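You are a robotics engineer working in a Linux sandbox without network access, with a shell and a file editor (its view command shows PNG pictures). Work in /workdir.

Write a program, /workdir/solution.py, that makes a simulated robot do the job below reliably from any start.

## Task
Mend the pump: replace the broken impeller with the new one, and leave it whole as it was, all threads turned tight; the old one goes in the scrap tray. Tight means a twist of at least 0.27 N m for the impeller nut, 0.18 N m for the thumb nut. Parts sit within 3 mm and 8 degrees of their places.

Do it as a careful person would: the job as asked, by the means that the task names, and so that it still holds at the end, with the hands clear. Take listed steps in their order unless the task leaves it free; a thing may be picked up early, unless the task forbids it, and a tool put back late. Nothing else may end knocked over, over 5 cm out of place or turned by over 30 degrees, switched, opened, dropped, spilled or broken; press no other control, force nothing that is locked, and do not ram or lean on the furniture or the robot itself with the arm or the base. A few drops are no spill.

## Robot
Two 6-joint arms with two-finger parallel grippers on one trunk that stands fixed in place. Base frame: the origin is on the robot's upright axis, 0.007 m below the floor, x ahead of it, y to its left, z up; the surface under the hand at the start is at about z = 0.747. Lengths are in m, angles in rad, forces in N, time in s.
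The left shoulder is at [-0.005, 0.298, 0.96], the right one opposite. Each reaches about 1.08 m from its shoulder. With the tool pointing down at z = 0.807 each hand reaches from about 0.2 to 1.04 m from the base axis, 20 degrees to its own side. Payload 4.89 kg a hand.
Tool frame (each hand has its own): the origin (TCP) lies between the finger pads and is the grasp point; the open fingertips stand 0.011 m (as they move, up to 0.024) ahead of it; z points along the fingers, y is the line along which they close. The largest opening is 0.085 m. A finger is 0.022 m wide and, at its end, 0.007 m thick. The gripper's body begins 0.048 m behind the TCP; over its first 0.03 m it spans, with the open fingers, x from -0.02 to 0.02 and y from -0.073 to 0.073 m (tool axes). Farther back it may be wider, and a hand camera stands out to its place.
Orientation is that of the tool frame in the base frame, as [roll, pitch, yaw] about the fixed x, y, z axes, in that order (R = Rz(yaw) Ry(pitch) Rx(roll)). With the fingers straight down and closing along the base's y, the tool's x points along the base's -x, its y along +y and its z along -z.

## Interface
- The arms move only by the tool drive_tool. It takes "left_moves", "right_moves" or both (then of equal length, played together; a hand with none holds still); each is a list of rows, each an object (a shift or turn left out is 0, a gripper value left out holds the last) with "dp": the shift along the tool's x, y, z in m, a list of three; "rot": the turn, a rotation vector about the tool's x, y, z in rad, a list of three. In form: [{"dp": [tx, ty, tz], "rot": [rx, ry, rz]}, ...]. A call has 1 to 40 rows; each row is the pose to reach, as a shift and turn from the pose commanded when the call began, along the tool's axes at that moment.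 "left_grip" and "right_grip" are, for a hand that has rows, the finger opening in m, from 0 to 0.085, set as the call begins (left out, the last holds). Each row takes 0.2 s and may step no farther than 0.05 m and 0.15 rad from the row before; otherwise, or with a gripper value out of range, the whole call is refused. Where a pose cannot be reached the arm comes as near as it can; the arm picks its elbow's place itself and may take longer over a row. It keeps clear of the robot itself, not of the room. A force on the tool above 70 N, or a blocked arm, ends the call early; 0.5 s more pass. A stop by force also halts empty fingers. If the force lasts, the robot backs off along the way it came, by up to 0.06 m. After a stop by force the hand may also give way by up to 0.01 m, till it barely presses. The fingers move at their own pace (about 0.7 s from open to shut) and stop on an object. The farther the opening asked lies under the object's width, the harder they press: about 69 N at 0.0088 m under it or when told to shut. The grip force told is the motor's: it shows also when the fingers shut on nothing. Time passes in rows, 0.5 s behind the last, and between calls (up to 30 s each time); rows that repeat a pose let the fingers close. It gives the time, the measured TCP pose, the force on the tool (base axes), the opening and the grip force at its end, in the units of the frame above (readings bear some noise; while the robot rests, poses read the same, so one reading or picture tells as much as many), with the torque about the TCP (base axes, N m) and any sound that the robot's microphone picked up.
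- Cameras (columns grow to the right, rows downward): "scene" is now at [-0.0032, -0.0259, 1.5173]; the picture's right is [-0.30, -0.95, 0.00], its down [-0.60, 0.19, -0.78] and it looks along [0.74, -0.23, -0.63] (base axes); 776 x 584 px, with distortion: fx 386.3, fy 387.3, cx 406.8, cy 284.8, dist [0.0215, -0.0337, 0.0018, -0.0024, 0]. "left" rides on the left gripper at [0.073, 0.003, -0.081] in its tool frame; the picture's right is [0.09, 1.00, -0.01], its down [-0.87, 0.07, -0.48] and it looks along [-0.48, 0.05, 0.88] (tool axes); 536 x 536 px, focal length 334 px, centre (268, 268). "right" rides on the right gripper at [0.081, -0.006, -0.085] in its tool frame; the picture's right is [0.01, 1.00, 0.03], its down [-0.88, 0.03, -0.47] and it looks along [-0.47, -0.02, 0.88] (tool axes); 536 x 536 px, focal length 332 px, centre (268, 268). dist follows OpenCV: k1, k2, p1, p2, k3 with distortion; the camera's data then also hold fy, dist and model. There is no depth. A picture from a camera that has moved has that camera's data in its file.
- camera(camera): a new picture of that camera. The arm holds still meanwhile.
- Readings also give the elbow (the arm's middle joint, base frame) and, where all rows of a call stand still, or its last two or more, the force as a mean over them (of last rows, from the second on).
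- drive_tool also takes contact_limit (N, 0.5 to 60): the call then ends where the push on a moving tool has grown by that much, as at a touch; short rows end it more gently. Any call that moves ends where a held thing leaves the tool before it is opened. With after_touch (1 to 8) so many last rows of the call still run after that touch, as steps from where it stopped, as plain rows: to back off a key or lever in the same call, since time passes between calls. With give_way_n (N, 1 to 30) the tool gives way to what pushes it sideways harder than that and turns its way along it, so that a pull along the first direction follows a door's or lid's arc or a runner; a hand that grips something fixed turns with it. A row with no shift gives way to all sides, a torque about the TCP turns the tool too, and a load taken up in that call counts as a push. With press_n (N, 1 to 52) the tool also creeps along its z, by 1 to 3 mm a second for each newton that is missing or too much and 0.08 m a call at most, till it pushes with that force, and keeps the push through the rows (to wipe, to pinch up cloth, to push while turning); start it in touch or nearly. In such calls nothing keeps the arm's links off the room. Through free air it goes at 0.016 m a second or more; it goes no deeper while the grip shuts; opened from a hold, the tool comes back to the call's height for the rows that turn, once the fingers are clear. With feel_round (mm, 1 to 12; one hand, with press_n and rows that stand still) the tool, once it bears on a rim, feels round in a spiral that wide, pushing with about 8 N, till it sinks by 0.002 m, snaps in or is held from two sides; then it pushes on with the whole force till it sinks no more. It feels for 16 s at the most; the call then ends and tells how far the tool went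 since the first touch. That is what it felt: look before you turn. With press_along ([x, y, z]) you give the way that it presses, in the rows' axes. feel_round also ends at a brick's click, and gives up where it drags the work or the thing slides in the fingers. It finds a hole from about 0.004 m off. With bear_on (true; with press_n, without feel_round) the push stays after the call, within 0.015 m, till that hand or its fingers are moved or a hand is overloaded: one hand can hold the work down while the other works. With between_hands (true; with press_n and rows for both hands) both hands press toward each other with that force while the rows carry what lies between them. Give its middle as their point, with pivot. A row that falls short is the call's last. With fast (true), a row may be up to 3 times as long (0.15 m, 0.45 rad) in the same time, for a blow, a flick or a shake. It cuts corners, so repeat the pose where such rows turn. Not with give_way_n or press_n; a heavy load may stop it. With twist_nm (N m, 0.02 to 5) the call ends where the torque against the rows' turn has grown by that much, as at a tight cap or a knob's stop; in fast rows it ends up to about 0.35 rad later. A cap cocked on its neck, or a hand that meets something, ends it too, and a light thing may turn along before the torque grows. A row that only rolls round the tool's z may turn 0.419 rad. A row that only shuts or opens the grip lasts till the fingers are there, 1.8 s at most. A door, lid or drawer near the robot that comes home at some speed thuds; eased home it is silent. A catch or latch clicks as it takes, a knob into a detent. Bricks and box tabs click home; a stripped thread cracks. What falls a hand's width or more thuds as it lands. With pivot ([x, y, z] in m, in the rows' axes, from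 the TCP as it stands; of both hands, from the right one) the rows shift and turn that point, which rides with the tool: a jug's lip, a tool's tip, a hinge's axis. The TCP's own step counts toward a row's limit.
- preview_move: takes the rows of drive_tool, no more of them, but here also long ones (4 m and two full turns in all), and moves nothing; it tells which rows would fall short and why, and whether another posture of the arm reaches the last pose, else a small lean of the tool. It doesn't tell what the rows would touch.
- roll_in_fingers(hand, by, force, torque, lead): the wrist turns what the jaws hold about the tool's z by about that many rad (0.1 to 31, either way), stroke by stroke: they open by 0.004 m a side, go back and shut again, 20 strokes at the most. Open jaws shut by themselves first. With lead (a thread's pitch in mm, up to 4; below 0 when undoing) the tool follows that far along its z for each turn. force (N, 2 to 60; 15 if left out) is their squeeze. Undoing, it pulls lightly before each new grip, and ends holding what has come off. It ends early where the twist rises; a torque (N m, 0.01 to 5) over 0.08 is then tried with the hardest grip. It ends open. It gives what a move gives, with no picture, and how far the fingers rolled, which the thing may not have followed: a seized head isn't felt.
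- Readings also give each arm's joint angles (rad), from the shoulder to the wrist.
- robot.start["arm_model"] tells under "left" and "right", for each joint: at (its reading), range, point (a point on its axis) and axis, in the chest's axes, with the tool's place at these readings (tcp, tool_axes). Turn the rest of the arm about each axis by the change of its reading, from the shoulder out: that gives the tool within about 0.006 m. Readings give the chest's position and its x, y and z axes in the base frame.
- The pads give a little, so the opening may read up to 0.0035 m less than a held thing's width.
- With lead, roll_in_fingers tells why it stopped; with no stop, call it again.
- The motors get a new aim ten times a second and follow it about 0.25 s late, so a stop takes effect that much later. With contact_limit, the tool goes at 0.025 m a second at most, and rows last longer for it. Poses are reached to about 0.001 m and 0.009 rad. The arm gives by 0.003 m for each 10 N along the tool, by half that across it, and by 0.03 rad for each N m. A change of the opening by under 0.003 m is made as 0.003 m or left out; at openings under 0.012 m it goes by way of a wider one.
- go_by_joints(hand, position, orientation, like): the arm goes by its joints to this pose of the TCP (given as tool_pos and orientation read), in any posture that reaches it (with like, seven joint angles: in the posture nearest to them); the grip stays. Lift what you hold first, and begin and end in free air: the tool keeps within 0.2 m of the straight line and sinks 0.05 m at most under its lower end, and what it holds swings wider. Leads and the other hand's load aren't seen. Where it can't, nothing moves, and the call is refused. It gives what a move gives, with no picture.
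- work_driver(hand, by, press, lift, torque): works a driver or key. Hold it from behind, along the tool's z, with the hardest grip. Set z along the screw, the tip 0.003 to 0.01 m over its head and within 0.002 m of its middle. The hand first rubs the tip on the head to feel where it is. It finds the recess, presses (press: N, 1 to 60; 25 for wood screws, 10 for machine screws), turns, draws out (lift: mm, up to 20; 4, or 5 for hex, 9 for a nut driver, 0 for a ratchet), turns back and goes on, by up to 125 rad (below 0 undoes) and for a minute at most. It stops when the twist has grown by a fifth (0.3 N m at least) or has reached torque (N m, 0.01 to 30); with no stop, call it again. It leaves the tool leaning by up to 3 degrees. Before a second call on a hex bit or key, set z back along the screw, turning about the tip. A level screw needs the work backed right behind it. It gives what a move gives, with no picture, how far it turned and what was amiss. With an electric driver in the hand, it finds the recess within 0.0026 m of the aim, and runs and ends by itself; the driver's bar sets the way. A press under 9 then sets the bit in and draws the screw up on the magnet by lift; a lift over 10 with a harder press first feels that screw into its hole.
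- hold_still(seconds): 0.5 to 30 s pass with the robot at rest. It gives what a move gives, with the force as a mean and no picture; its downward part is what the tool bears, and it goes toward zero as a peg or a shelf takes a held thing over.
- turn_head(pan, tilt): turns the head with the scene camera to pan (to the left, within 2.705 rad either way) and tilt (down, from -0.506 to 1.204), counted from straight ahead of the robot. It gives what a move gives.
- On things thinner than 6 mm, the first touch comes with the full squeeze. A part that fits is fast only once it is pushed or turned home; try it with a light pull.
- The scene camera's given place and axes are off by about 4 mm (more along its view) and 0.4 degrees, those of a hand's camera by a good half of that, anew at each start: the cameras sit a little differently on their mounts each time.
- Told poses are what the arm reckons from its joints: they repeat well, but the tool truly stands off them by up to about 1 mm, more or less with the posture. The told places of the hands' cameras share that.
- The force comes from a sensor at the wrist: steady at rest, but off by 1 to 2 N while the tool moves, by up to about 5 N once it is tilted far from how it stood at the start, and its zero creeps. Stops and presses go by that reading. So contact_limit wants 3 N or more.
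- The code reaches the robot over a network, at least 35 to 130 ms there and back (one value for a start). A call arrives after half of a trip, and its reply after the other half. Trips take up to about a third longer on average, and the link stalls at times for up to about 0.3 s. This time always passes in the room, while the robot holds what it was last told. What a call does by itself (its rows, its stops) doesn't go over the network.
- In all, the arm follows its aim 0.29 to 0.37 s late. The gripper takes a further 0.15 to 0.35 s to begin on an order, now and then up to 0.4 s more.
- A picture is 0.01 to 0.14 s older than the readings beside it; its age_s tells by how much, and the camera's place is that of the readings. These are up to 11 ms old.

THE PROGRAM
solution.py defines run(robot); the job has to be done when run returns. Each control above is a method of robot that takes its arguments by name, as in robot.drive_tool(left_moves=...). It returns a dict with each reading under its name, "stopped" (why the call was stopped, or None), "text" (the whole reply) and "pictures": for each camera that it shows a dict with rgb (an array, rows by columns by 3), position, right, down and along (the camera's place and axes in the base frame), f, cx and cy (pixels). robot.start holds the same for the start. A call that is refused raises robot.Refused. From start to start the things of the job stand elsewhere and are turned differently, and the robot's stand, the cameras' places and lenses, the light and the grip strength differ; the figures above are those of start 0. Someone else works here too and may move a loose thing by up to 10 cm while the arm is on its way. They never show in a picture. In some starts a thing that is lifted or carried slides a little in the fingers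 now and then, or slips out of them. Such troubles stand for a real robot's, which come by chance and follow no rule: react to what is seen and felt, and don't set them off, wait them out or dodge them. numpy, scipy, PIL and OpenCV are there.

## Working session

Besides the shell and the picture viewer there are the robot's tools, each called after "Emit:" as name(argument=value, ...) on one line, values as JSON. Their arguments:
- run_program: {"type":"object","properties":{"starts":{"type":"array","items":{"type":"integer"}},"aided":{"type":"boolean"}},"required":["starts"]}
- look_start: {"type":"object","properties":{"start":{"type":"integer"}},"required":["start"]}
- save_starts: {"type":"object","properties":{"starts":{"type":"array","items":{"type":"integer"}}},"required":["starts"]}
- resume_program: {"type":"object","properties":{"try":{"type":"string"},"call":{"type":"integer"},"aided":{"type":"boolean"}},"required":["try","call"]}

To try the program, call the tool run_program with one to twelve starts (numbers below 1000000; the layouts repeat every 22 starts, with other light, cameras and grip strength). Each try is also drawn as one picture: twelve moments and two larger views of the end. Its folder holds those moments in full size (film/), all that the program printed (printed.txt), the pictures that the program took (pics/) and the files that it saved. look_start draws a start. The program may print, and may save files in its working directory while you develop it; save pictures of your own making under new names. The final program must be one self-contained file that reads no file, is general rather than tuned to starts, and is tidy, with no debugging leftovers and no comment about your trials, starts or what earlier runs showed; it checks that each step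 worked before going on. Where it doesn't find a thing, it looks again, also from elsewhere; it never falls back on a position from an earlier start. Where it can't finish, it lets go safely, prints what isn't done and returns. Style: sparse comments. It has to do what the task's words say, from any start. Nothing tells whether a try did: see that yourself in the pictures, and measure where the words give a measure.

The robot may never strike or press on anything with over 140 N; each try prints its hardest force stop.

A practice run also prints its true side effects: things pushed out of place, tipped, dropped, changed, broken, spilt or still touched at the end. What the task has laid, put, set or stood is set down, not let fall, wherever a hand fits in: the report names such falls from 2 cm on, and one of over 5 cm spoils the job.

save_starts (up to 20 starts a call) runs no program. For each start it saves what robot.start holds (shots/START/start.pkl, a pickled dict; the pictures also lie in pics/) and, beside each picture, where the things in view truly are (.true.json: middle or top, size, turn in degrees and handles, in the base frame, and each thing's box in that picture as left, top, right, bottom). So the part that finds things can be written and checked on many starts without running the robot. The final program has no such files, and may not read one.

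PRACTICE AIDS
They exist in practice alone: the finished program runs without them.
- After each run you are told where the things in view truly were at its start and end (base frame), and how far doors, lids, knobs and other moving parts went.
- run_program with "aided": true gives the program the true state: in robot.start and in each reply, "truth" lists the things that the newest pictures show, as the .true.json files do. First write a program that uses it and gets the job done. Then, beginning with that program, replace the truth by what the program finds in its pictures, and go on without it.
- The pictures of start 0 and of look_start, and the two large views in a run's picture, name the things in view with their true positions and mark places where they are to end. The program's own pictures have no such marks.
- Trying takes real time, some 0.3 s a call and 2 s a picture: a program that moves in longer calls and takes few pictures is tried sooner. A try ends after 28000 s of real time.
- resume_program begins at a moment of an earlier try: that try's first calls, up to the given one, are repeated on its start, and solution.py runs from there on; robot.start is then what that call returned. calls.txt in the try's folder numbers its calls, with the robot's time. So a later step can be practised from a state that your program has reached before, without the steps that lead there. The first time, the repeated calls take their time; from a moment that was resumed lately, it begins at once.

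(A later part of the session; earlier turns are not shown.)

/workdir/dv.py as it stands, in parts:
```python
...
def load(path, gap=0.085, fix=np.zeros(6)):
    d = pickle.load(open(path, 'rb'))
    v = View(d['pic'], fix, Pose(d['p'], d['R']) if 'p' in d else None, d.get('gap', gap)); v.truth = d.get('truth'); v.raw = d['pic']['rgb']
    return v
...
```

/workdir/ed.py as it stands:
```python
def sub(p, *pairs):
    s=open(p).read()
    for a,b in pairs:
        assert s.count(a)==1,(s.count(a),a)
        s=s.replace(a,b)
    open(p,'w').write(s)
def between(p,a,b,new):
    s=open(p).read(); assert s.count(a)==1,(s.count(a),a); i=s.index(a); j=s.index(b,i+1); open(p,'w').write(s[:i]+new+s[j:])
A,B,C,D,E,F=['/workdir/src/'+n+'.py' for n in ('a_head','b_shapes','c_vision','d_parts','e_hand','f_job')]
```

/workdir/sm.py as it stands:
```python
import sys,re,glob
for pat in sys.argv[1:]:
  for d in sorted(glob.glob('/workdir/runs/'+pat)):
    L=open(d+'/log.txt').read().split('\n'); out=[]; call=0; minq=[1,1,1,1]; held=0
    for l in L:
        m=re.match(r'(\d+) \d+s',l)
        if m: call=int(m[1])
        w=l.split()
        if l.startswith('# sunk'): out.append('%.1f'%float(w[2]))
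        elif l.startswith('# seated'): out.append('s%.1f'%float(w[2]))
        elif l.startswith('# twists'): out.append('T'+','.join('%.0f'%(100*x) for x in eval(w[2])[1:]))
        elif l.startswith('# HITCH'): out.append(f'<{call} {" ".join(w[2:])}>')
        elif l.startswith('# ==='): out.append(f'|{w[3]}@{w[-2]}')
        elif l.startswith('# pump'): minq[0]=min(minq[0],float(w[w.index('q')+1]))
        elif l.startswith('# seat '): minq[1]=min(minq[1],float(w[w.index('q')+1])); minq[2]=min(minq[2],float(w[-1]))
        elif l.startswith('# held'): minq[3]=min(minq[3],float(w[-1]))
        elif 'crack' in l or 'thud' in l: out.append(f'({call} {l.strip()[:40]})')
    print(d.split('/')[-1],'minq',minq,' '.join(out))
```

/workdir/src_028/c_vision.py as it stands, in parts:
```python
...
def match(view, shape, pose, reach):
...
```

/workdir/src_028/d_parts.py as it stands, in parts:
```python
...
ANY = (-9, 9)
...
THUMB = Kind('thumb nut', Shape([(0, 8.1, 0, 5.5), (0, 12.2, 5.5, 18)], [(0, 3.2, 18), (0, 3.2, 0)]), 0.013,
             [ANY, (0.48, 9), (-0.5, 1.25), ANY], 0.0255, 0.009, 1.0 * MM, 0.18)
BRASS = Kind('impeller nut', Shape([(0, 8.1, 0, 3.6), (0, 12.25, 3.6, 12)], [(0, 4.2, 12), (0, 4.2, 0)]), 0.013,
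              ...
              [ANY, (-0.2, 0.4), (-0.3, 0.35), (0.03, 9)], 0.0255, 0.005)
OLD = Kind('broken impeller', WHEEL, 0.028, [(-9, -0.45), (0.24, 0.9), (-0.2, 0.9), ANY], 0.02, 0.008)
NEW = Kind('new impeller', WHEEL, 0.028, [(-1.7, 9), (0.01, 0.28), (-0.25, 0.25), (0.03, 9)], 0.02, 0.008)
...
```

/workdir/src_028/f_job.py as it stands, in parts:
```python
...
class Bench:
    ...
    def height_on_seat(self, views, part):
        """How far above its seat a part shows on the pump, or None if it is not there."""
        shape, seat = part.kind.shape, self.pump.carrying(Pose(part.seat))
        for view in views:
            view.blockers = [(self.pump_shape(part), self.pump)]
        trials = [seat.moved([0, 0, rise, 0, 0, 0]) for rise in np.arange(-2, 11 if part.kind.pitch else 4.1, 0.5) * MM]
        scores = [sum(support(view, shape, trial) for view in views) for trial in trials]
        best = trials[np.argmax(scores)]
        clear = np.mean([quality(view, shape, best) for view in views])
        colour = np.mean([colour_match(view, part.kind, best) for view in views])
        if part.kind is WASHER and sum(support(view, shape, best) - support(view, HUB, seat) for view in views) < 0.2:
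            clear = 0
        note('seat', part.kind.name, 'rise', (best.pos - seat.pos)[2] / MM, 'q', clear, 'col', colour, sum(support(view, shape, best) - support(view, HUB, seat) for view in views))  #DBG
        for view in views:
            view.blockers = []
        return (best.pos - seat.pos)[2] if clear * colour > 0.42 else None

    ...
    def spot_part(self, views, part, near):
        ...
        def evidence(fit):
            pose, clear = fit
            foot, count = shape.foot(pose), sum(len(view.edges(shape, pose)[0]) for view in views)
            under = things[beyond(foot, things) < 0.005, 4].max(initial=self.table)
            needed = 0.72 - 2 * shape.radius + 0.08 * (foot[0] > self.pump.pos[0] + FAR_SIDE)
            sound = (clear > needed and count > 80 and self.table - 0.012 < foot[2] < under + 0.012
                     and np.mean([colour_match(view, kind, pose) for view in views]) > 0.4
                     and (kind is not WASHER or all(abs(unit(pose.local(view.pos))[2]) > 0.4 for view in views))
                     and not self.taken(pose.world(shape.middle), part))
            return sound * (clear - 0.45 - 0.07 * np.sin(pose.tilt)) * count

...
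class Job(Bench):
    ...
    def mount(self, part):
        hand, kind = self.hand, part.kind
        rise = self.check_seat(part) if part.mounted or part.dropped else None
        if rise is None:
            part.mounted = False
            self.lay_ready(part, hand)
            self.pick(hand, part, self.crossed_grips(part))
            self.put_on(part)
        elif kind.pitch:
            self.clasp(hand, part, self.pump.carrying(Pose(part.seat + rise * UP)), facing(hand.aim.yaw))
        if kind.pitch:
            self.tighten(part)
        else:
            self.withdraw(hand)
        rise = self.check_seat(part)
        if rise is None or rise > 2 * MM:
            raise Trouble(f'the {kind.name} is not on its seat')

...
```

Emit:
run_program(starts=[64,86,45,50,51,52,54,55,56,57,58,59], aided=true)

```text
start 64: the program ran to its end; ended at 1470 s after 755 calls; force stops 0; side effects: none; picture: runs/028_start64/film.png
truly, at the start (base frame, m): spare sump pump middle [0.909, -0.239, 0.821], turned -114.0 degrees; new impeller middle [0.848, -0.507, 0.753], turned -179.0 degrees; intake cover middle [0.9, -0.235, 0.88], turned -114.0 degrees; thumb nut middle [0.925, -0.179, 0.888], turned 51.0 degrees; thumb nut middle [0.875, -0.291, 0.888], turned -114.0 degrees; scrap top [0.89, -0.007, 0.746], turned -102.0 degrees
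truly, at the end (base frame, m): spare sump pump middle [0.909, -0.239, 0.821], turned -114.0 degrees; new impeller middle [0.9, -0.235, 0.874], turned 63.0 degrees; intake cover middle [0.901, -0.235, 0.879], turned -113.0 degrees; thumb nut middle [0.925, -0.179, 0.888], turned 19.0 degrees; thumb nut middle [0.876, -0.292, 0.888], turned -101.0 degrees; broken impeller middle [0.89, -0.005, 0.757], turned -36.0 degrees; scrap top [0.89, -0.007, 0.746], turned -102.0 degrees
The pump is mended.

start 86: the program ran to its end; ended at 1430 s after 753 calls; force stops 0; side effects: none; picture: runs/028_start86/film.png
truly, at the start (base frame, m): spare sump pump middle [0.909, -0.239, 0.821], turned -114.0 degrees; new impeller middle [0.848, -0.507, 0.753], turned -179.0 degrees; intake cover middle [0.9, -0.235, 0.88], turned -114.0 degrees; thumb nut middle [0.925, -0.179, 0.888], turned 51.0 degrees; thumb nut middle [0.875, -0.291, 0.888], turned -114.0 degrees; scrap top [0.89, -0.007, 0.746], turned -102.0 degrees
truly, at the end (base frame, m): spare sump pump middle [0.91, -0.24, 0.821], turned -114.0 degrees; intake cover middle [0.9, -0.236, 0.879], turned -114.0 degrees; thumb nut middle [0.926, -0.18, 0.888], turned 42.0 degrees; thumb nut middle [0.875, -0.292, 0.888], turned -111.0 degrees; broken impeller middle [0.891, -0.009, 0.757], turned -33.0 degrees; scrap top [0.89, -0.007, 0.746], turned -102.0 degrees
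The pump is mended.

start 45: the program ran to its end; ended at 1301 s after 672 calls; force stops 0; side effects: none; picture: runs/028_start45/film.png
truly, at the start (base frame, m): spare sump pump middle [0.83, -0.08, 0.813], turned -105.0 degrees; new impeller middle [0.751, -0.353, 0.745], turned 6.0 degrees; intake cover middle [0.82, -0.077, 0.873], turned -105.0 degrees; thumb nut middle [0.837, -0.017, 0.882], turned 135.0 degrees; thumb nut middle [0.804, -0.137, 0.882], turned -105.0 degrees; scrap top [0.795, 0.139, 0.738], turned -68.0 degrees; sump pump leaflet middle [0.99, -0.362, 0.864], turned -96.0 degrees
truly, at the end (base frame, m): spare sump pump middle [0.83, -0.078, 0.813], turned -108.0 degrees; intake cover middle [0.82, -0.075, 0.873], turned -108.0 degrees; thumb nut middle [0.84, -0.016, 0.882], turned -176.0 degrees; thumb nut middle [0.801, -0.134, 0.882], turned -33.0 degrees; broken impeller middle [0.798, 0.138, 0.749], turned -65.0 degrees; scrap top [0.795, 0.139, 0.738], turned -68.0 degrees
The pump is mended.

start 50: the program ran to its end; ended at 1285 s after 666 calls; force stops 0; side effects: none; picture: runs/028_start50/film.png
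truly, at the start (base frame, m): spare sump pump middle [0.76, -0.121, 0.819], turned -100.0 degrees; new impeller middle [0.719, -0.348, 0.756], turned -6.0 degrees; intake cover middle [0.75, -0.12, 0.875], turned -100.0 degrees; thumb nut middle [0.761, -0.063, 0.884], turned 95.0 degrees; thumb nut middle [0.74, -0.176, 0.884], turned 120.0 degrees; scrap top [0.844, 0.173, 0.75], turned -93.0 degrees
truly, at the end (base frame, m): spare sump pump middle [0.757, -0.121, 0.819], turned -101.0 degrees; intake cover middle [0.748, -0.118, 0.875], turned -101.0 degrees; thumb nut middle [0.759, -0.063, 0.883], turned 83.0 degrees; thumb nut middle [0.736, -0.176, 0.883], turned 125.0 degrees; broken impeller middle [0.846, 0.172, 0.76], turned -56.0 degrees; scrap top [0.844, 0.173, 0.75], turned -93.0 degrees
The pump is mended.

start 51: the program ran to its end; ended at 1245 s after 689 calls; force stops 0; side effects: none; picture: runs/028_start51/film.png
truly, at the start (base frame, m): spare sump pump middle [0.786, -0.183, 0.809], turned -100.0 degrees; new impeller middle [0.746, -0.41, 0.743], turned -6.0 degrees; intake cover middle [0.776, -0.182, 0.867], turned -100.0 degrees; impeller nut middle [0.776, -0.182, 0.881], turned -100.0 degrees; thumb nut middle [0.787, -0.122, 0.876], turned 133.0 degrees; thumb nut middle [0.766, -0.241, 0.877], turned 8.0 degrees; scrap top [0.863, 0.076, 0.737], turned -120.0 degrees
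truly, at the end (base frame, m): spare sump pump middle [0.787, -0.184, 0.809], turned -100.0 degrees; intake cover middle [0.778, -0.183, 0.867], turned -100.0 degrees; thumb nut middle [0.788, -0.123, 0.875], turned 66.0 degrees; thumb nut middle [0.767, -0.242, 0.875], turned -15.0 degrees; broken impeller middle [0.866, 0.077, 0.747], turned -51.0 degrees; scrap top [0.863, 0.076, 0.737], turned -120.0 degrees
The pump is mended.

start 52: the program ran to its end; ended at 1243 s after 662 calls; force stops 0; side effects: none; picture: runs/028_start52/film.png
truly, at the start (base frame, m): spare sump pump middle [0.669, -0.182, 0.816], turned -103.0 degrees; new impeller middle [0.652, -0.403, 0.751], turned 59.0 degrees; intake cover middle [0.659, -0.18, 0.873], turned -103.0 degrees; impeller nut middle [0.659, -0.18, 0.888], turned -47.0 degrees; thumb nut middle [0.672, -0.122, 0.882], turned 141.0 degrees; thumb nut middle [0.647, -0.238, 0.882], turned -113.0 degrees; scrap top [0.801, 0.092, 0.745], turned -91.0 degrees; sump pump leaflet middle [0.862, -0.493, 0.865], turned -89.0 degrees
truly, at the end (base frame, m): spare sump pump middle [0.668, -0.182, 0.816], turned -103.0 degrees; intake cover middle [0.66, -0.18, 0.873], turned -103.0 degrees; thumb nut middle [0.672, -0.122, 0.881], turned -123.0 degrees; thumb nut middle [0.646, -0.238, 0.881], turned 1.0 degrees; broken impeller middle [0.802, 0.094, 0.755], turned -57.0 degrees; scrap top [0.801, 0.092, 0.745], turned -91.0 degrees
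The pump is mended.

start 54: the program ran to its end; ended at 1388 s after 734 calls; force stops 0; side effects: none; picture: runs/028_start54/film.png
truly, at the start (base frame, m): spare sump pump middle [0.845, 0.003, 0.822], turned -100.0 degrees; new impeller middle [0.823, -0.315, 0.754], turned 0.0 degrees; intake cover middle [0.835, 0.005, 0.882], turned -100.0 degrees; thumb nut middle [0.846, 0.066, 0.891], turned -100.0 degrees; thumb nut middle [0.824, -0.057, 0.892], turned -75.0 degrees; scrap top [0.805, 0.2, 0.747], turned -81.0 degrees; scrap tray middle [0.805, 0.2, 0.755], turned -81.0 degrees
truly, at the end (base frame, m): spare sump pump middle [0.845, 0.001, 0.822], turned -100.0 degrees; intake cover middle [0.835, 0.003, 0.882], turned -100.0 degrees; impeller nut middle [0.835, 0.002, 0.896], turned -65.0 degrees; thumb nut middle [0.846, 0.064, 0.891], turned -172.0 degrees; thumb nut middle [0.824, -0.059, 0.891], turned -107.0 degrees; broken impeller middle [0.806, 0.2, 0.758], turned -22.0 degrees; scrap top [0.805, 0.2, 0.747], turned -81.0 degrees
The pump is mended.

start 55: the program ran to its end; ended at 1528 s after 855 calls; force stops 0; side effects: none; picture: runs/028_start55/film.png
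truly, at the start (base frame, m): spare sump pump middle [0.658, -0.206, 0.818], turned -102.0 degrees; new impeller middle [0.615, -0.441, 0.75], turned -18.0 degrees; intake cover middle [0.649, -0.204, 0.877], turned -102.0 degrees; impeller nut middle [0.649, -0.204, 0.893], turned 135.0 degrees; thumb nut middle [0.661, -0.143, 0.885], turned -102.0 degrees; thumb nut middle [0.636, -0.265, 0.886], turned 8.0 degrees; scrap top [0.765, 0.02, 0.742], turned -72.0 degrees; sump pump leaflet middle [0.842, -0.519, 0.87], turned -111.0 degrees
truly, at the end (base frame, m): spare sump pump middle [0.658, -0.206, 0.818], turned -102.0 degrees; intake cover middle [0.648, -0.204, 0.877], turned -102.0 degrees; impeller nut middle [0.648, -0.204, 0.891], turned -100.0 degrees; thumb nut middle [0.662, -0.144, 0.885], turned -49.0 degrees; thumb nut middle [0.494, -0.256, 0.748], turned 29.0 degrees; broken impeller middle [0.767, 0.021, 0.753], turned -52.0 degrees; scrap top [0.765, 0.02, 0.742], turned -72.0 degrees
Hitch: the thumb nut is not on its seat.
Hitch: the thumb nut is nowhere to be seen.
Hitch: the thumb nut is nowhere to be seen.
Hitch: the thumb nut is nowhere to be seen.
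Hitch: the thumb nut is nowhere to be seen.
Not done: fit the thumb nut; fit the thumb nut; leave the pump where it stood.

start 56: the program ran to its end; ended at 1212 s after 643 calls; force stops 0; side effects: none; picture: runs/028_start56/film.png
truly, at the start (base frame, m): spare sump pump middle [0.721, 0.025, 0.814], turned -91.0 degrees; new impeller middle [0.716, -0.205, 0.747], turned 3.0 degrees; intake cover middle [0.711, 0.025, 0.873], turned -91.0 degrees; impeller nut middle [0.711, 0.025, 0.888], turned -27.0 degrees; thumb nut middle [0.712, 0.086, 0.881], turned -10.0 degrees; thumb nut middle [0.71, -0.037, 0.881], turned -91.0 degrees; scrap top [0.766, 0.324, 0.74], turned -108.0 degrees; sump pump leaflet middle [0.873, -0.313, 0.86], turned -90.0 degrees; scrap tray middle [0.766, 0.324, 0.75], turned -108.0 degrees
truly, at the end (base frame, m): spare sump pump middle [0.721, 0.028, 0.814], turned -96.0 degrees; intake cover middle [0.711, 0.029, 0.873], turned -95.0 degrees; impeller nut middle [0.711, 0.029, 0.887], turned 87.0 degrees; thumb nut middle [0.717, 0.09, 0.881], turned -60.0 degrees; thumb nut middle [0.705, -0.032, 0.881], turned -123.0 degrees; broken impeller middle [0.769, 0.324, 0.751], turned -14.0 degrees; scrap top [0.766, 0.324, 0.74], turned -108.0 degrees
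The pump is mended.

start 57: the program ran to its end; ended at 1341 s after 712 calls; force stops 0; side effects: none; picture: runs/028_start57/film.png
truly, at the start (base frame, m): spare sump pump middle [0.868, -0.057, 0.826], turned -91.0 degrees; new impeller middle [0.907, -0.295, 0.758], turned -84.0 degrees; intake cover middle [0.858, -0.057, 0.886], turned -91.0 degrees; thumb nut middle [0.859, 0.005, 0.895], turned 50.0 degrees; thumb nut middle [0.856, -0.119, 0.894], turned -91.0 degrees; scrap top [0.911, 0.256, 0.75], turned -96.0 degrees
truly, at the end (base frame, m): spare sump pump middle [0.869, -0.06, 0.826], turned -94.0 degrees; intake cover middle [0.859, -0.06, 0.886], turned -94.0 degrees; thumb nut middle [0.864, 0.003, 0.894], turned -161.0 degrees; thumb nut middle [0.855, -0.121, 0.894], turned 79.0 degrees; broken impeller middle [0.911, 0.256, 0.762], turned -50.0 degrees; scrap top [0.911, 0.256, 0.75], turned -96.0 degrees
Hitch: the cover slipped out of the fingers.
Hitch: the cover slipped out of the fingers.
The pump is mended.

start 58: the program ran to its end; ended at 1192 s after 660 calls; force stops 0; side effects: none; picture: runs/028_start58/film.png
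truly, at the start (base frame, m): spare sump pump middle [0.704, -0.061, 0.813], turned -88.0 degrees; new impeller middle [0.74, -0.252, 0.747], turned -82.0 degrees; intake cover middle [0.694, -0.062, 0.87], turned -88.0 degrees; impeller nut middle [0.694, -0.062, 0.884], turned -88.0 degrees; thumb nut middle [0.692, -0.001, 0.879], turned -4.0 degrees; thumb nut middle [0.696, -0.122, 0.88], turned -132.0 degrees; scrap top [0.759, 0.218, 0.74], turned -118.0 degrees
truly, at the end (base frame, m): spare sump pump middle [0.702, -0.064, 0.813], turned -91.0 degrees; intake cover middle [0.693, -0.064, 0.87], turned -91.0 degrees; thumb nut middle [0.693, -0.004, 0.879], turned 96.0 degrees; thumb nut middle [0.691, -0.125, 0.879], turned -18.0 degrees; broken impeller middle [0.762, 0.22, 0.751], turned -51.0 degrees; scrap top [0.759, 0.218, 0.74], turned -118.0 degrees
Hitch: the thumb nut has slid in the fingers.
The pump is mended.

start 59: the program ran to its end; ended at 1134 s after 619 calls; force stops 0; side effects: none; picture: runs/028_start59/film.png
truly, at the start (base frame, m): spare sump pump middle [0.742, 0.161, 0.809], turned -81.0 degrees; new impeller middle [0.783, -0.073, 0.746], turned 12.0 degrees; intake cover middle [0.733, 0.159, 0.864], turned -81.0 degrees; impeller nut middle [0.733, 0.159, 0.879], turned 64.0 degrees; thumb nut middle [0.724, 0.216, 0.872], turned -81.0 degrees; thumb nut middle [0.742, 0.103, 0.872], turned -81.0 degrees; scrap top [0.761, 0.44, 0.74], turned -74.0 degrees; scrap tray middle [0.761, 0.44, 0.749], turned -74.0 degrees
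truly, at the end (base frame, m): spare sump pump middle [0.742, 0.163, 0.809], turned -81.0 degrees; intake cover middle [0.733, 0.161, 0.864], turned -81.0 degrees; impeller nut middle [0.733, 0.161, 0.877], turned 58.0 degrees; thumb nut middle [0.724, 0.218, 0.872], turned 50.0 degrees; thumb nut middle [0.742, 0.104, 0.872], turned 79.0 degrees; broken impeller middle [0.762, 0.441, 0.75], turned -14.0 degrees; scrap top [0.761, 0.44, 0.74], turned -74.0 degrees
The pump is mended.
```

```bash
cd /workdir && grep -n "^# \(seat\|HITCH\|pump\|fix\|twists\|===\)" runs/028_start55/log.txt | cut -c1-170; python3 sm.py '028_*' | cut -c1-250
```

```text
33:# fix [-0.085,0.988,1.09,-3.77,2.55,0.157] [648.7,-203.9,738.4] -11.7 q 0.702
34:# === DONE 1 find the pump call 27 46s
39:# pump [648.3,-204.1,738.4] -11.8 moved [-0.373,-0.170,0.000] q 0.712
40:# seat thumb nut rise 0.500 q 0.784 col 0.648 0.775
95:# === DONE 2 take off the thumb nut call 84 278s
102:# pump [648.8,-203.8,738.4] -11.6 moved [0.528,0.249,0.000] q 0.688
103:# seat thumb nut rise 0.500 q 0.819 col 0.635 0.743
160:# === DONE 3 take off the thumb nut call 145 488s
167:# pump [648.6,-204.0,738.4] -11.6 moved [-0.226,-0.152,0.000] q 0.704
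168:# seat cover rise 0.000 q 0.699 col 1.000 0.990
184:# === DONE 4 take off the cover call 165 524s
191:# pump [648.7,-203.8,738.4] -11.4 moved [0.107,0.109,0.000] q 0.790
192:# seat impeller nut rise 1.50 q 0.823 col 1.000 0.507
236:# === DONE 5 take off the impeller nut call 213 686s
243:# pump [648.7,-203.8,738.4] -11.3 moved [-0.002,0.083,0.000] q 0.778
244:# seat washer rise 1.000 q 0.860 col 1.000 0.911
259:# === DONE 6 take off the washer call 232 718s
266:# pump [648.6,-203.9,738.4] -11.5 moved [-0.081,-0.138,0.000] q 0.793
267:# seat broken impeller rise 0.000 q 0.852 col 0.998 0.752
291:# === DONE 7 put the broken impeller in the scrap tray call 258 755s
328:# pump [648.6,-203.9,738.4] -11.5 moved [0.029,-0.001,0.000] q 0.745
337:# seated 0.046
346:# pump [648.6,-203.8,738.4] -11.4 moved [-0.058,0.136,0.000] q 0.754
347:# seat new impeller rise 0.500 q 0.759 col 0.979 0.636
348:# === DONE 8 fit the new impeller call 306 828s
379:# pump [648.6,-203.6,738.4] -11.6 moved [0.038,0.136,0.000] q 0.687
387:# seated 0.123
396:# pump [648.7,-203.8,738.4] -11.4 moved [0.057,-0.207,0.000] q 0.741
397:# seat washer rise 0.000 q 0.709 col 1.000 0.533
398:# === DONE 9 fit the washer call 345 893s
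425:# pump [648.8,-203.9,738.4] -11.5 moved [0.116,-0.066,0.000] q 0.756
470:# twists [0.000,0.294,0.374,0.384,0.474,0.594] -0.024
481:# pump [648.9,-204.1,738.4] -11.8 moved [0.124,-0.144,0.000] q 0.814
482:# seat impeller nut rise 0.000 q 0.910 col 1.000 0.632
483:# === DONE 10 fit the impeller nut call 415 1203s
503:# pump [649.1,-204.0,738.4] -12.0 moved [0.146,0.077,0.000] q 0.769
511:# seated 0.108
519:# pump [648.3,-203.9,738.4] -11.9 moved [-0.742,0.098,0.000] q 0.656
520:# seat cover rise 0.000 q 0.678 col 1.000 0.954
521:# === DONE 11 fit the cover call 443 1258s
547:# pump [648.3,-204.1,738.4] -12.0 moved [-0.041,-0.262,0.000] q 0.653
639:# twists [0.000,0.178,0.158,0.188,0.218,0.218,0.258,0.298,0.318] -0.018
651:# pump [648.0,-204.0,738.4] -12.4 moved [-0.264,0.112,0.000] q 0.638
652:# seat thumb nut rise 0.500 q 0.657 col 0.626 0.550
653:# HITCH the thumb nut is not on its seat
659:# pump [647.9,-204.2,738.4] -12.4 moved [-0.129,-0.126,0.000] q 0.674
660:# seat thumb nut rise 0.000 q 0.689 col 0.596 0.593
749:# HITCH the thumb nut is nowhere to be seen
837:# HITCH the thumb nut is nowhere to be seen
925:# HITCH the thumb nut is nowhere to be seen
1013:# HITCH the thumb nut is nowhere to be seen
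028_start45 minq [0.687, 0.704, 0.464, 0.707] |1@52 |2@103 |3@164 |4@183 |5@246 |6@268 |7@314 11.2 s-0.3 |8@358 11.3 s-0.1 |9@393 4.0 T27,27,33,40,12,19,15,43,55,48 |10@471 10.7 s0.2 |11@499 4.9 T16,17,14,24,26,28,29,34,36 |12@574 5.0 T27,28,26,40,44
028_start50 minq [0.634, 0.524, 0.468, 0.592] |1@27 |2@92 |3@159 |4@178 |5@235 |6@254 |7@302 2.4 1.5 10.8 s0.1 |8@352 10.7 s0.5 |9@385 4.2 T11,24,31,39,41,44,48 |10@462 11.3 s0.6 |11@492 2.3 T15,14,25,17,28,21,20,34,29 |12@582 2.0 T16,9,24,23,26,31,3
028_start51 minq [0.705, 0.744, 0.526, 0.681] |1@27 |2@87 |3@148 |4@167 |5@234 |6@253 |7@302 11.2 s0.2 |8@349 10.9 s-0.3 |9@388 4.1 T-5,6,10,12,14,16,23,30,34,35,43,43,48,60 |10@472 10.8 s0.6 |11@505 3.3 T14,15,21,22,24,26,29,35,35 |12@588 0.4 1.7 -0
028_start52 minq [0.702, 0.744, 0.579, 0.727] |1@27 |2@79 |3@131 |4@150 |5@204 |6@225 |7@272 10.7 s0.0 |8@316 10.4 s0.1 |9@355 4.6 T7,30,20,26,42,45,53 |10@436 11.4 s0.4 |11@466 4.4 T5,19,13,23,23,26,23,37,31 |12@542 0.8 4.4 T12,6,23,24,25,25,14,40,3
028_start54 minq [0.682, 0.733, 0.58, 0.707] |1@47 |2@116 |3@183 |4@202 |5@264 |6@283 |7@309 11.4 s-0.1 |8@377 10.9 s-0.0 |9@414 3.9 T22,24,37,42,47,56 |10@497 11.1 s0.1 |11@530 2.8 T20,21,24,29,28,40,39 |12@616 2.9 T15,17,24,25,32,28,41,39 |13@699 |
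028_start55 minq [0.638, 0.657, 0.507, 0.67] |1@27 |2@84 |3@145 |4@165 |5@213 |6@232 |7@258 11.2 s0.0 |8@306 10.8 s0.1 |9@345 5.1 T29,37,38,47,59 |10@415 11.1 s0.1 |11@443 1.0 0.2 0.9 0.1 0.7 -0.2 -0.0 0.7 4.7 T18,16,19,22,22,26,30,32 <543 the thumb 
028_start56 minq [0.704, 0.745, 0.405, 0.695] |1@27 |2@86 |3@147 |4@166 |5@219 |6@241 |7@264 11.0 s-0.1 |8@335 10.9 s0.1 |9@374 5.4 T21,26,30,41,46,37,39,30,27,30,51,53 |10@450 11.4 s0.3 |11@483 4.4 T12,13,17,20,24,25,31,38 |12@561 4.5 T10,10,17,-1,2
028_start57 minq [0.667, 0.268, 0.372, 0.3] |1@47 |2@109 |3@180 |4@199 |5@257 |6@276 |7@319 11.1 s0.4 |8@367 10.9 s0.1 |9@409 4.5 T23,27,23,42,41,54,52 |10@485 <499 the cover slipped out of the fingers> <525 the cover slipped out of the fingers> |11@
028_start58 minq [0.652, 0.283, -0.578, 0.582] |1@27 |2@83 |3@138 |4@157 |5@216 |6@236 |7@279 2.2 1.9 11.8 s0.3 |8@332 11.3 s0.0 |9@368 4.5 T24,43,43 |10@441 10.9 s1.6 |11@469 4.4 T14,16,15,23,23,26,26,34,35 |12@542 <562 the thumb nut has slid in the
028_start59 minq [0.705, 0.734, 0.436, 0.722] |1@27 |2@81 |3@142 |4@164 |5@221 |6@243 |7@269 11.2 s0.2 |8@317 10.8 s0.1 |9@354 4.7 T13,18,23,24,27,35,35,40,52,71 |10@437 10.4 s0.1 |11@468 4.7 T16,15,20,21,24,25,31,34 |12@540 0.3 4.3 T5,18,6,14,11,31,
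028_start64 minq [0.676, 0.69, 0.379, 0.661] |1@47 |2@118 |3@191 |4@210 |5@276 |6@295 |7@343 11.5 s-0.1 |8@390 11.2 s0.1 |9@432 2.9 T-1,-6,9,17,17,21,30,31,32,41,46,51 |10@518 11.2 s0.6 |11@550 2.6 T15,16,11,7,-2,15,20,20,23,26,29,34 |12@639 0.6 2.7 
028_start86 minq [0.654, 0.745, 0.416, 0.647] |1@48 |2@117 |3@185 |4@204 |5@267 |6@289 |7@343 10.8 s-0.2 |8@399 11.4 s0.4 |9@438 3.1 T17,15,20,39,38,32,60,50 |10@515 11.1 s0.4 |11@546 2.7 T18,18,20,20,14,32,40 |12@635 2.9 T3,13,25,22,25,29,29,48,49 |
```

```bash
cd /workdir && cat t15.py; cat runs/02[4-8]_*/log.txt | grep "^# seat " | python3 -c "
import sys,re,collections,numpy as np
d=collections.defaultdict(list)
for l in sys.stdin:
    m=re.match(r'# seat (.*) rise (\S+) q (\S+) col (\S+) ?(\S*)',l); d[m[1]].append((float(m[3]),float(m[4])))
for k,v in d.items():
    v=sorted(v,key=lambda x:x[0]*x[1]); print(k,len(v),[(round(a,2),round(b,2)) for a,b in v if a*b<0.62])
"
```

```text
from dv import *
from multiprocessing import Pool
K={'thumb nut':THUMB,'impeller nut':BRASS,'impeller washer':WASHER,'broken impeller':OLD,'new impeller':NEW,'intake cover':COVER}
def one(run):
    cv2.setNumThreads(1)
    r=run[5:]; out=[]
    if not os.path.exists(run+'/state3.pkl'): return out
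    st=pickle.load(open(run+'/state3.pkl','rb')); sc=st['pump'][2]
    for c in calls(r)[8::2][:70]:
        v=lv(r,c)
        if not v.tool: continue
        for t in v.truth or []:
            k=K.get(t['name'])
            if k and t['tilt']%180<3:
                p=Pose(at(t['centre'],t['foot_top_z'][1]-k.shape.top*sc),spin(np.radians(t['yaw']+90)),sc)
                p,q=track(v,k.shape,p,0.003)
                if q>(0.6 if k is COVER else 0.8):
                    _,radius,foot,top=k.shape.widest; P=p.world(0.72*radius*ring(24)+top*UP); P=P[v.shows(P)]
                    if len(P)>16: out.append((r,c,k.name,np.median(v.tint(P),0),colour_match(v,k,p)))
    return out
if __name__=='__main__':
    R=sum(Pool(4).map(one,sorted(glob.glob('runs/02[0246]*'))),[]); pickle.dump(R,open('tmp/col.pkl','wb'))
    for k in K.values():
        a=np.array([x[3] for x in R if x[2]==k.name]); m=np.array([x[4] for x in R if x[2]==k.name])
        print(k.name,len(a),k.colour,'miss',(m<0.4).mean().round(3)); print(np.percentile(a,[0,1,5,50,95,99,100],axis=0).T.round(2)[:3])
thumb nut 141 [(0.36, 0.0), (0.42, 0.0), (0.34, 0.0), (0.38, 0.0), (0.36, 0.0), (0.34, 0.0), (0.35, 0.0), (0.29, 0.0), (0.16, 0.0), (0.15, 0.0), (0.17, 0.0), (0.17, 0.0), (0.16, 0.0), (0.28, 0.0), (0.22, 0.01), (0.2, 0.07), (0.23, 0.1), (0.28, 0.12), (0.84, 0.06), (0.84, 0.1), (0.69, 0.6), (0.66, 0.63), (0.86, 0.59), (0.78, 0.65), (0.82, 0.64), (0.52, 1.0), (0.88, 0.66), (0.83, 0.7)]
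cover 60 [(0.27, 0.54)]
impeller nut 69 [(0.52, 0.0), (0.53, 0.0), (0.38, 0.0), (0.41, 0.0), (0.41, 0.0), (0.56, 0.0), (0.57, 0.0), (0.55, 0.0), (0.41, 0.0), (0.39, 0.0), (0.51, 0.01), (0.66, 0.01)]
washer 72 [(0.0, 1.0), (0.0, 1.0), (0.0, 1.0), (0.0, 1.0), (0.0, 1.0), (0.0, 1.0), (0.0, 1.0), (0.0, 0.98), (0.0, 1.0), (0.0, 1.0), (0.0, 1.0), (0.0, 1.0), (0.0, 1.0), (0.0, 1.0), (0.0, 1.0)]
broken impeller 37 [(0.28, 0.0), (0.22, 0.0), (0.23, 0.0), (0.22, 0.0), (0.25, 0.0), (0.34, 0.0)]
new impeller 33 [(0.0, 0.0), (0.0, 0.0), (0.25, 0.99)]
```

```bash
cd /workdir && sed -n 644,652p runs/028_start55/log.txt | cut -c1-100; cat sv.py | head -30
```

```text
538 1638s t=948.5 travel.park.go l p=[0.6861,-0.0257,0.9698] e=[0,-1,-3] z=[-187,-884] roll=1.72 F=[
539 1642s t=953.4 travel.park.go l p=[0.4494,0.5994,1.051] e=[-9,-4,9] z=[0,2] roll=0.74 F=[-0.5,-0.
540 1643s t=954.3 inspect_pump.travel.go r p=[0.6611,-0.1437,0.9414] e=[-3,2,1] z=[-2,1] roll=1.49 F
541 1645s t=957.6 inspect_pump.travel.go r p=[0.6614,-0.1433,0.9529] e=[2,-1,1] z=[-2,-1] roll=-0.24
# view 542 right
543 1647s t=960.0 inspect_pump.roll_to.work r p=[0.6614,-0.1432,0.953] e=[1,1,1] z=[-1,1] roll=2.90 
# view 544 right
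# pump [648.0,-204.0,738.4] -12.4 moved [-0.264,0.112,0.000] q 0.638
# seat thumb nut rise 0.500 q 0.657 col 0.626 0.550
from dv import *
# sv.py cols scale run:call,call ...
ims=[]
for a in sys.argv[3:]:
    r,c=a.split(':')
    for k in c.split(','):
        v=lv(r,int(k)); im=draw(v,[],1,text=f'{r} {k}',gain=1.3); h,w=im.shape[:2]; im=im[:536,(w-536)//2:(w-536)//2+536]
        im=cv2.copyMakeBorder(im,0,536-im.shape[0],0,536-im.shape[1],0)
        ims.append(cv2.resize(im,None,fx=float(sys.argv[2]),fy=float(sys.argv[2]),interpolation=cv2.INTER_AREA))
sheet(ims,int(sys.argv[1]))
```

```bash
cd /workdir && grep -H "^# seat thumb.* q 0.8.. col 0.[01]" runs/02[4-8]_*/log.txt | cut -c1-120; grep -H "^# seat new.* q 0.2" runs/02[4-8]_*/log.txt | cut -c1-120; head -12 dv.py | cut -c1-200; sed -i "s#runs/02\[0246\]\*#runs/02[024678]*#" t15.py && time python3 t15.py && python3 - <<'E'
import pickle,numpy as np,collections
R=pickle.load(open('/workdir/tmp/col.pkl','rb'))
runs=sorted({x[0] for x in R})
for r in runs:
    print(r,*[ '%s %s'%(k[:3],np.median([x[3][:3] for x in R if x[0]==r and x[2]==k] or [[0,0,0]],0).round(2)) for k in ('thumb nut','impeller nut','broken impeller')])
E
```

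```text
runs/026_start39/log.txt:# seat thumb nut rise 0.500 q 0.838 col 0.057 0.692
runs/026_start39/log.txt:# seat thumb nut rise 0.500 q 0.836 col 0.103 0.601
runs/024_start28/log.txt:# seat new impeller rise -2.00 q 0.252 col 0.990 -0.685
import pickle, glob, json, os, sys
for f in sorted(glob.glob('/workdir/src/[a-d]*.py')): exec(compile(open(f).read(), f, 'exec'))
def load(path, gap=0.085, fix=np.zeros(6)):
    d = pickle.load(open(path, 'rb'))
    v = View(d['pic'], fix, Pose(d['p'], d['R']) if 'p' in d else None, d.get('gap', gap)); v.truth = d.get('truth'); v.raw = d['pic']['rgb']
    return v
def loadpng(path, gap=0.085, fix=np.zeros(6), start=1):
    pic = json.load(open(path[:-4]+'.json')); pic['rgb'] = cv2.imread(path)[..., ::-1].copy()
    side = path[:-4].split('_')[-1]
    S = pickle.load(open(f'/workdir/shots/{start}/start.pkl', 'rb'))
    c0 = camera_pose(S['pictures'][side]); R0 = Rotation.from_euler('xyz', S[side+'_orientation']).as_matrix()
    c = camera_pose(pic)
thumb nut 1522 [(-9, 9), (0.48, 9), (-0.5, 1.25), (-9, 9)] miss 0.001
[[-2.71 -2.37 -1.87 -0.63 -0.29 -0.12  0.06]
 [ 0.17  0.53  0.64  0.9   1.15  1.24  1.41]
 [-0.12 -0.09 -0.03  0.3   0.81  1.03  1.19]]
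impeller nut 464 [(-9, 9), (-0.08, 0.75), (0.28, 9), (-9, 9)] miss 0.006
[[-2.64 -2.32 -2.11 -1.04  0.11  0.33  0.38]
 [ 0.01  0.04  0.18  0.35  0.5   0.55  0.59]
 [-0.09  0.3   0.54  1.02  1.57  1.74  1.96]]
washer 392 [(-9, 9), (-0.2, 0.4), (-0.3, 0.35), (0.03, 9)] miss 0.015
[[-1.93 -1.69 -1.53 -0.52  0.46  0.57  0.63]
 [-0.13 -0.06  0.02  0.13  0.2   0.28  0.34]
 [-0.2  -0.16 -0.08  0.02  0.16  0.59  0.99]]
broken impeller 330 [(-9, -0.45), (0.24, 0.9), (-0.2, 0.9), (-9, 9)] miss 0.0
[[-1.99 -1.85 -1.7  -0.84 -0.55 -0.49 -0.47]
 [ 0.29  0.31  0.32  0.4   0.48  0.52  0.59]
 [ 0.06  0.07  0.14  0.25  0.44  0.54  0.66]]
new impeller 339 [(-1.7, 9), (0.01, 0.28), (-0.25, 0.25), (0.03, 9)] miss 0.0
[[-1.23 -1.16 -1.06 -0.22  0.12  0.21  0.34]
 [ 0.05  0.1   0.11  0.15  0.21  0.22  0.24]
 [-0.04 -0.03 -0.02  0.05  0.12  0.15  0.17]]
cover 519 [(-9, -0.55), (-0.06, 0.32), (-0.25, 0.22), (-9, 9)] miss 0.0
[[-2.57 -2.34 -2.   -1.18 -0.74 -0.62 -0.56]
 [-0.03 -0.02  0.09  0.13  0.17  0.19  0.21]
 [-0.13 -0.12 -0.1  -0.04  0.01  0.03  0.08]]
020_start0 thu [-0.43  1.05  0.16] imp [-0.89  0.43  0.94] bro [-0.76  0.37  0.07]
020_start2 thu [-0.52  0.89  0.37] imp [-1.67  0.34  1.06] bro [-1.39  0.42  0.41]
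020_start21 thu [-0.59  1.23  0.13] imp [-0.72  0.5   1.15] bro [-1.16  0.43  0.42]
020_start25 thu [-0.53  1.01 -0.05] imp [-1.01  0.46  0.67] bro [-0.84  0.42  0.43]
022_start26 thu [-0.53  0.96  0.09] imp [-1.77  0.43  0.91] bro [-0.64  0.35  0.28]
022_start27 thu [-0.64  0.95  0.27] imp [-1.95  0.4   1.23] bro [-1.17  0.45  0.26]
022_start28 thu [-0.29  0.79  0.23] imp [0.14 0.28 0.76] bro [-0.67  0.33  0.2 ]
022_start29 thu [-0.56  1.06  0.16] imp [-1.39  0.48  1.28] bro [-0.76  0.45  0.19]
022_start30 thu [-0.54  1.06  0.29] imp [-1.75  0.49  1.25] bro [-0.69  0.45  0.15]
022_start31 thu [-0.55  0.86  0.2 ] imp [-1.79  0.39  0.99] bro [-0.81  0.46  0.24]
022_start32 thu [-0.67  0.89  0.16] imp [-1.14  0.43  0.81] bro [-1.45  0.4   0.21]
022_start33 thu [-0.7   0.9   0.65] imp [-0.72  0.32  1.19] bro [-0.77  0.36  0.28]
022_start34 thu [-0.74  0.88  0.64] imp [-1.82  0.33  1.34] bro [-1.74  0.41  0.25]
022_start35 thu [-0.8   0.95  0.48] imp [-1.38  0.37  1.34] bro [-0.93  0.32  0.35]
022_start36 thu [-0.65  0.8   0.53] imp [-1.94  0.29  1.17] bro [-1.62  0.45  0.35]
022_start37 thu [-0.72  0.98 -0.06] imp [-1.25  0.47  0.69] bro [-0.99  0.41  0.21]
024_start28 thu [-0.37  0.82  0.25] imp [-0.69  0.3   0.78] bro [-0.66  0.34  0.2 ]
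024_start29 thu [-0.58  1.08  0.16] imp [-1.21  0.45  1.16] bro [-0.76  0.46  0.19]
024_start35 thu [-0.8   0.94  0.47] imp [-1.72  0.36  1.31] bro [-1.22  0.32  0.36]
024_start36 thu [-0.67  0.78  0.5 ] imp [-1.19  0.3   1.  ] bro [-0.85  0.44  0.26]
026_start38 thu [-0.51  0.91  0.37] imp [-0.54  0.29  1.01] bro [-0.99  0.4   0.35]
026_start39 thu [-0.71  0.84  0.89] imp [-0.02  0.19  1.15] bro [-0.88  0.34  0.21]
026_start40 thu [-0.56  0.77  0.37] imp [-0.88  0.31  0.96] bro [-0.58  0.45  0.22]
026_start41 thu [-0.6   0.82  0.13] imp [-0.65  0.32  0.67] bro [-0.97  0.37  0.2 ]
027_start43 thu [-0.94  0.85  0.47] imp [-0.85  0.32  0.92] bro [-0.9   0.35  0.39]
027_start44 thu [-0.34  0.81  0.04] imp [-0.82  0.39  0.58] bro [-0.83  0.33  0.15]
027_start45 thu [-0.58  0.78  0.35] imp [-0.48  0.3   0.9 ] bro [-1.64  0.51  0.27]
027_start46 thu [-0.6   1.1   0.46] imp [-1.26  0.45  1.45] bro [-1.14  0.4   0.27]
027_start47 thu [-0.68  0.91  0.2 ] imp [-1.55  0.41  1.07] bro [-1.1   0.37  0.33]
027_start48 thu [-0.81  0.96  0.64] imp [-1.87  0.37  1.35] bro [-0.72  0.45  0.38]
027_start49 thu [-0.36  1.01  0.01] imp [-0.66  0.51  0.85] bro [-0.88  0.44  0.16]
027_start60 thu [-0.76  0.93  0.29] imp [-1.25  0.39  0.99] bro [-1.34  0.39  0.4 ]
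027_start61 thu [-0.47  1.05  0.33] imp [-1.16  0.43  1.33] bro [-1.25  0.35  0.25]
027_start62 thu [-0.56  0.69  0.45] imp [-1.13  0.26  0.9 ] bro [-0.59  0.4   0.16]
027_start63 thu [-0.72  0.89  0.17] imp [-0.81  0.35  0.78] bro [-1.29  0.38  0.29]
028_start45 thu [-1.1   0.91  0.32] imp [-1.36  0.38  1.01] bro [-0.77  0.47  0.15]
028_start50 thu [-0.58  0.92  0.01] imp [-1.6   0.39  0.74] bro [-0.8   0.31  0.36]
028_start51 thu [-0.63  0.96  0.61] imp [-1.4   0.4   1.52] bro [-0.9   0.39  0.15]
028_start52 thu [-0.74  0.87  0.48] imp [-1.23  0.35  1.18] bro [-0.9   0.37  0.37]
028_start54 thu [-0.4   0.94  0.  ] imp [-0.77  0.41  0.7 ] bro [-1.13  0.42  0.38]
028_start55 thu [-0.5   0.82  0.69] imp [-1.03  0.31  1.36] bro [-0.57  0.33  0.3 ]
028_start56 thu [-0.66  1.18  0.38] imp [-0.86  0.53  1.59] bro [-1.    0.4   0.35]
028_start57 thu [-0.87  0.87  0.77] imp [-1.11  0.31  1.18] bro [-1.54  0.44  0.52]
028_start58 thu [-0.72  0.92  0.68] imp [-0.85  0.4   1.63] bro [-0.57  0.41  0.22]
028_start59 thu [-0.67  0.93  0.39] imp [-0.92  0.37  1.16] bro [-1.39  0.43  0.23]
028_start64 thu [-0.59  1.08  0.05] imp [-0.7   0.47  0.9 ] bro [-0.69  0.44  0.15]
028_start86 thu [-0.54  0.86  0.41] imp [-1.08  0.38  1.08] bro [-0.8   0.43  0.27]
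real	1m28.885s
user	2m52.389s
sys	0m2.107s
```

```bash
cd /workdir && python3 sv.py 2 1 028_start55:542,544
```

```text
(no output)
```

View /workdir/tmp/a.png

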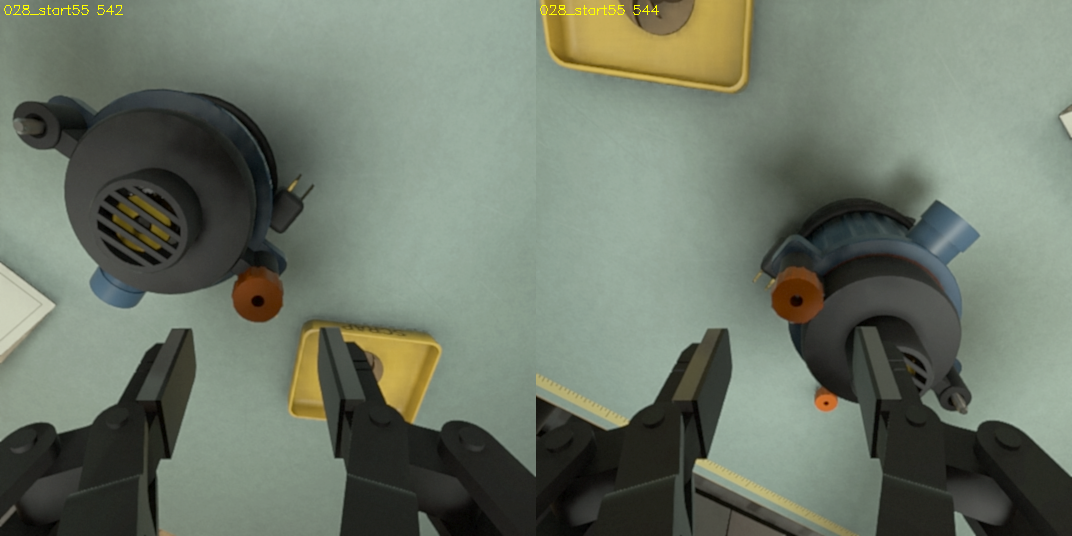

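```bash
cd /workdir && python3 - <<'E'
from ed import *
sub(B,("[ANY, (0.48, 9), (-0.5, 1.25), ANY]","[ANY, (0.48, 9), (-0.5, 1.55), ANY]"),
("[(-9, -0.45), (0.24, 0.9), (-0.2, 0.9), ANY]","[(-9, -0.32), (0.22, 0.9), (-0.2, 0.95), ANY]"),
("[(-1.7, 9), (0.01, 0.28), (-0.25, 0.25), (0.03, 9)]","[(-1.7, 9), (0.01, 0.32), (-0.25, 0.28), (0.03, 9)]"),
("[(-9, -0.55), (-0.06, 0.32)","[(-9, -0.48), (-0.06, 0.32)"))
sub(F,("if clear * colour > 0.42 else None","if clear > 0.42 and colour > 0.3 else None"),
("for view in views]) > 0.4\n","for view in views]) > 0.3\n"),
("""        if rise is None:
            part.mounted = False
""","""        if rise is None:
            part.mounted, part.dropped = False, part.mounted or part.dropped
"""))
E
cat t18.py; grep -n "^# \(seat\|HITCH\|pump\|held\|  cand\|way\|===\)" runs/028_start57/log.txt | sed -n '/DONE 10/,/DONE 11/p' | cut -c1-170; grep -n "^# \(seat\|HITCH\|held\|  cand\|way\|sunk\|===\)" runs/028_start58/log.txt | sed -n '/DONE 10/,$p' | cut -c1-170;  grep -n "^# \(held\|sunk\|  cand\|===\)" runs/028_start55/log.txt | sed -n '/DONE 11/,$p' | head -14 | cut -c1-170
```

```text
import pickle,glob,json
exec(open('/workdir/tmp/f.py').read())
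out=[]
for d in sorted(glob.glob('shots/*'),key=lambda d:int(d[6:])):
    S=pickle.load(open(d+'/start.pkl','rb')); T={}
    for f in glob.glob(f'{d}/pics/*scene*.true.json'):
        j=json.load(open(f)); j=j['things'] if isinstance(j,dict) and 'things' in j else j
        for t in j: T[t['name']]=t
    v=View(S['pictures']['scene']); P=pumps_seen(v,0.745)
    out.append(f"{d[6:]}:"+('-' if not P else '%.0f'%(1000*norm((P[0].pos-T['intake cover']['centre'])[:2])) if 'intake cover' in T else '?'))
print(*out)
559:# === DONE 10 fit the impeller nut call 485 1462s
565:#   cand cover [[0,75,346],[0,75,344],[0,16,0]] [657.8,94.8,744.9] [0.000,0.000,1.000]
574:# held cover [0.363,0.000,59.3] seen [0.093,0.370,-0.002] 0.093 q 0.654
577:# HITCH the cover slipped out of the fingers
583:# pump [798.8,-79.1,745.7] -2.65 moved [0.061,0.179,0.000] q 0.859
584:# seat cover rise 0.000 q 0.268 col 0.542 0.372
589:#   cand cover [[0,84,455],[0,83,452],[0,83,449],[120,45,0],[133,43,0]] [656.3,97.4,744.1] [0.000,0.000,1.000]
594:#   cand cover [[0,75,350],[0,75,348],[0,75,346],[45,0,0],[45,0,0]] [655.8,97.2,744.9] [0.000,0.000,1.000]
600:# held cover [-0.238,-0.000,59.5] seen [4.86,2.50,-0.004] 5.52 q 0.300
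607:# pump [798.5,-79.0,745.7] -2.54 moved [-0.251,0.112,0.000] q 0.808
608:# held cover [-0.238,-0.000,59.5] seen [1.97,3.57,-0.001] 3.13 q 0.313
609:# held cover [-0.238,-0.000,59.5] seen [1.09,0.367,-0.002] 0.226 q 0.411
612:# HITCH the cover slipped out of the fingers
618:# pump [798.5,-79.7,745.7] -2.85 moved [-0.057,-0.668,0.000] q 0.726
619:# seat cover rise -1.000 q 0.742 col 0.994 0.997
625:# pump [798.7,-79.7,745.7] -2.80 moved [0.252,-0.028,0.000] q 0.717
626:# seat cover rise 0.000 q 0.731 col 1.000 0.986
627:# === DONE 11 fit the cover call 536 1579s
515:# === DONE 10 fit the impeller nut call 441 1231s
521:#   cand cover [[0,75,346],[0,74,343]] [534.5,-217.1,734.8] [0.000,0.000,1.000]
528:# held cover [0.349,0.000,58.2] seen [-0.304,0.314,-0.001] 0.009 q 0.622
536:# held cover [0.045,0.314,58.2] seen [-0.303,-0.182,-0.000] 8.90 q 0.582
539:# sunk 10.9 [0.000,0.000,0.000]
543:# seated 1.56
552:# seat cover rise 0.500 q 0.716 col 0.990 0.905
553:# === DONE 11 fit the cover call 469 1289s
559:#   cand thumb nut [[0,94,105],[0,93,103]] [484.4,-64.3,736.9] [0.000,0.000,1.000]
577:# held thumb nut [0.130,0.000,32.6] seen [-0.083,0.059,-0.000] -0.000 q 0.923
584:# sunk 4.36 [0.000,0.000,0.000]
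640:# seat thumb nut rise -0.500 q 0.906 col 0.949 0.670
641:# === DONE 12 fit the thumb nut call 542 1670s
647:#   cand thumb nut [[0,96,107],[0,96,107]] [436.5,-121.0,736.6] [0.000,0.000,1.000]
665:# held thumb nut [-0.095,-0.000,32.6] seen [-3.09,-0.134,-0.009] 0.000 q 0.873
666:# HITCH the thumb nut has slid in the fingers
684:# seat thumb nut rise 3.00 q 0.283 col 0.000 -0.578
689:#   cand thumb nut [[0,99,114],[0,99,114],[3,99,113],[3,99,113],[18,100,105]] [482.1,-63.7,736.2] [0.000,0.000,1.000]
695:#   cand thumb nut [[0,95,105],[0,94,104],[1,94,102],[53,55,0],[56,56,0]] [482.6,-63.7,735.0] [0.000,0.000,1.000]
714:# held thumb nut [0.154,-0.000,32.9] seen [0.083,-0.228,0.000] -0.000 q 0.955
721:# sunk -0.141 [0.000,0.000,0.000]
728:# sunk 4.46 [-0.800,-0.004,0.000]
781:# seat thumb nut rise -0.500 q 0.926 col 0.877 0.559
782:# === DONE 13 fit the thumb nut call 658 2089s
783:# === DONE 14 leave the pump where it stood call 658 2089s
521:# === DONE 11 fit the cover call 443 1258s
527:#   cand thumb nut [[0,90,95],[0,90,95]] [437.8,-205.5,739.0] [0.000,0.000,1.000]
548:# held thumb nut [0.056,-0.000,32.7] seen [-0.325,-0.159,0.002] 0.000 q 0.895
552:# sunk 0.963 [0.000,0.000,0.000]
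556:# sunk 0.163 [-0.800,0.013,0.000]
563:# sunk 0.863 [0.800,-0.013,0.000]
570:# sunk 0.063 [0.013,0.800,0.000]
576:# sunk 0.663 [-0.013,-0.800,0.000]
581:# sunk -0.237 [-0.787,0.813,0.000]
585:# sunk -0.037 [0.813,0.787,0.000]
592:# sunk 0.663 [-0.813,-0.787,0.000]
596:# sunk 4.66 [0.787,-0.813,0.000]
669:#   cand thumb nut [[126,34,0],[73,53,0],[106,58,0],[72,47,0],[56,56,0]] [708.7,62.6,740.6] [0.000,0.000,1.000]
675:#   cand thumb nut [[97,61,0],[11,24,0],[162,51,0],[67,43,0],[83,57,0]] [827.5,-429.6,789.3] [0.000,0.000,1.000]Traceback (most recent call last):
  File "<stdin>", line 2, in <module>
  File "/workdir/ed.py", line 4, in sub
    assert s.count(a)==1,(s.count(a),a)
           ^^^^^^^^^^^^^
AssertionError: (0, '[ANY, (0.48, 9), (-0.5, 1.25), ANY]')
```

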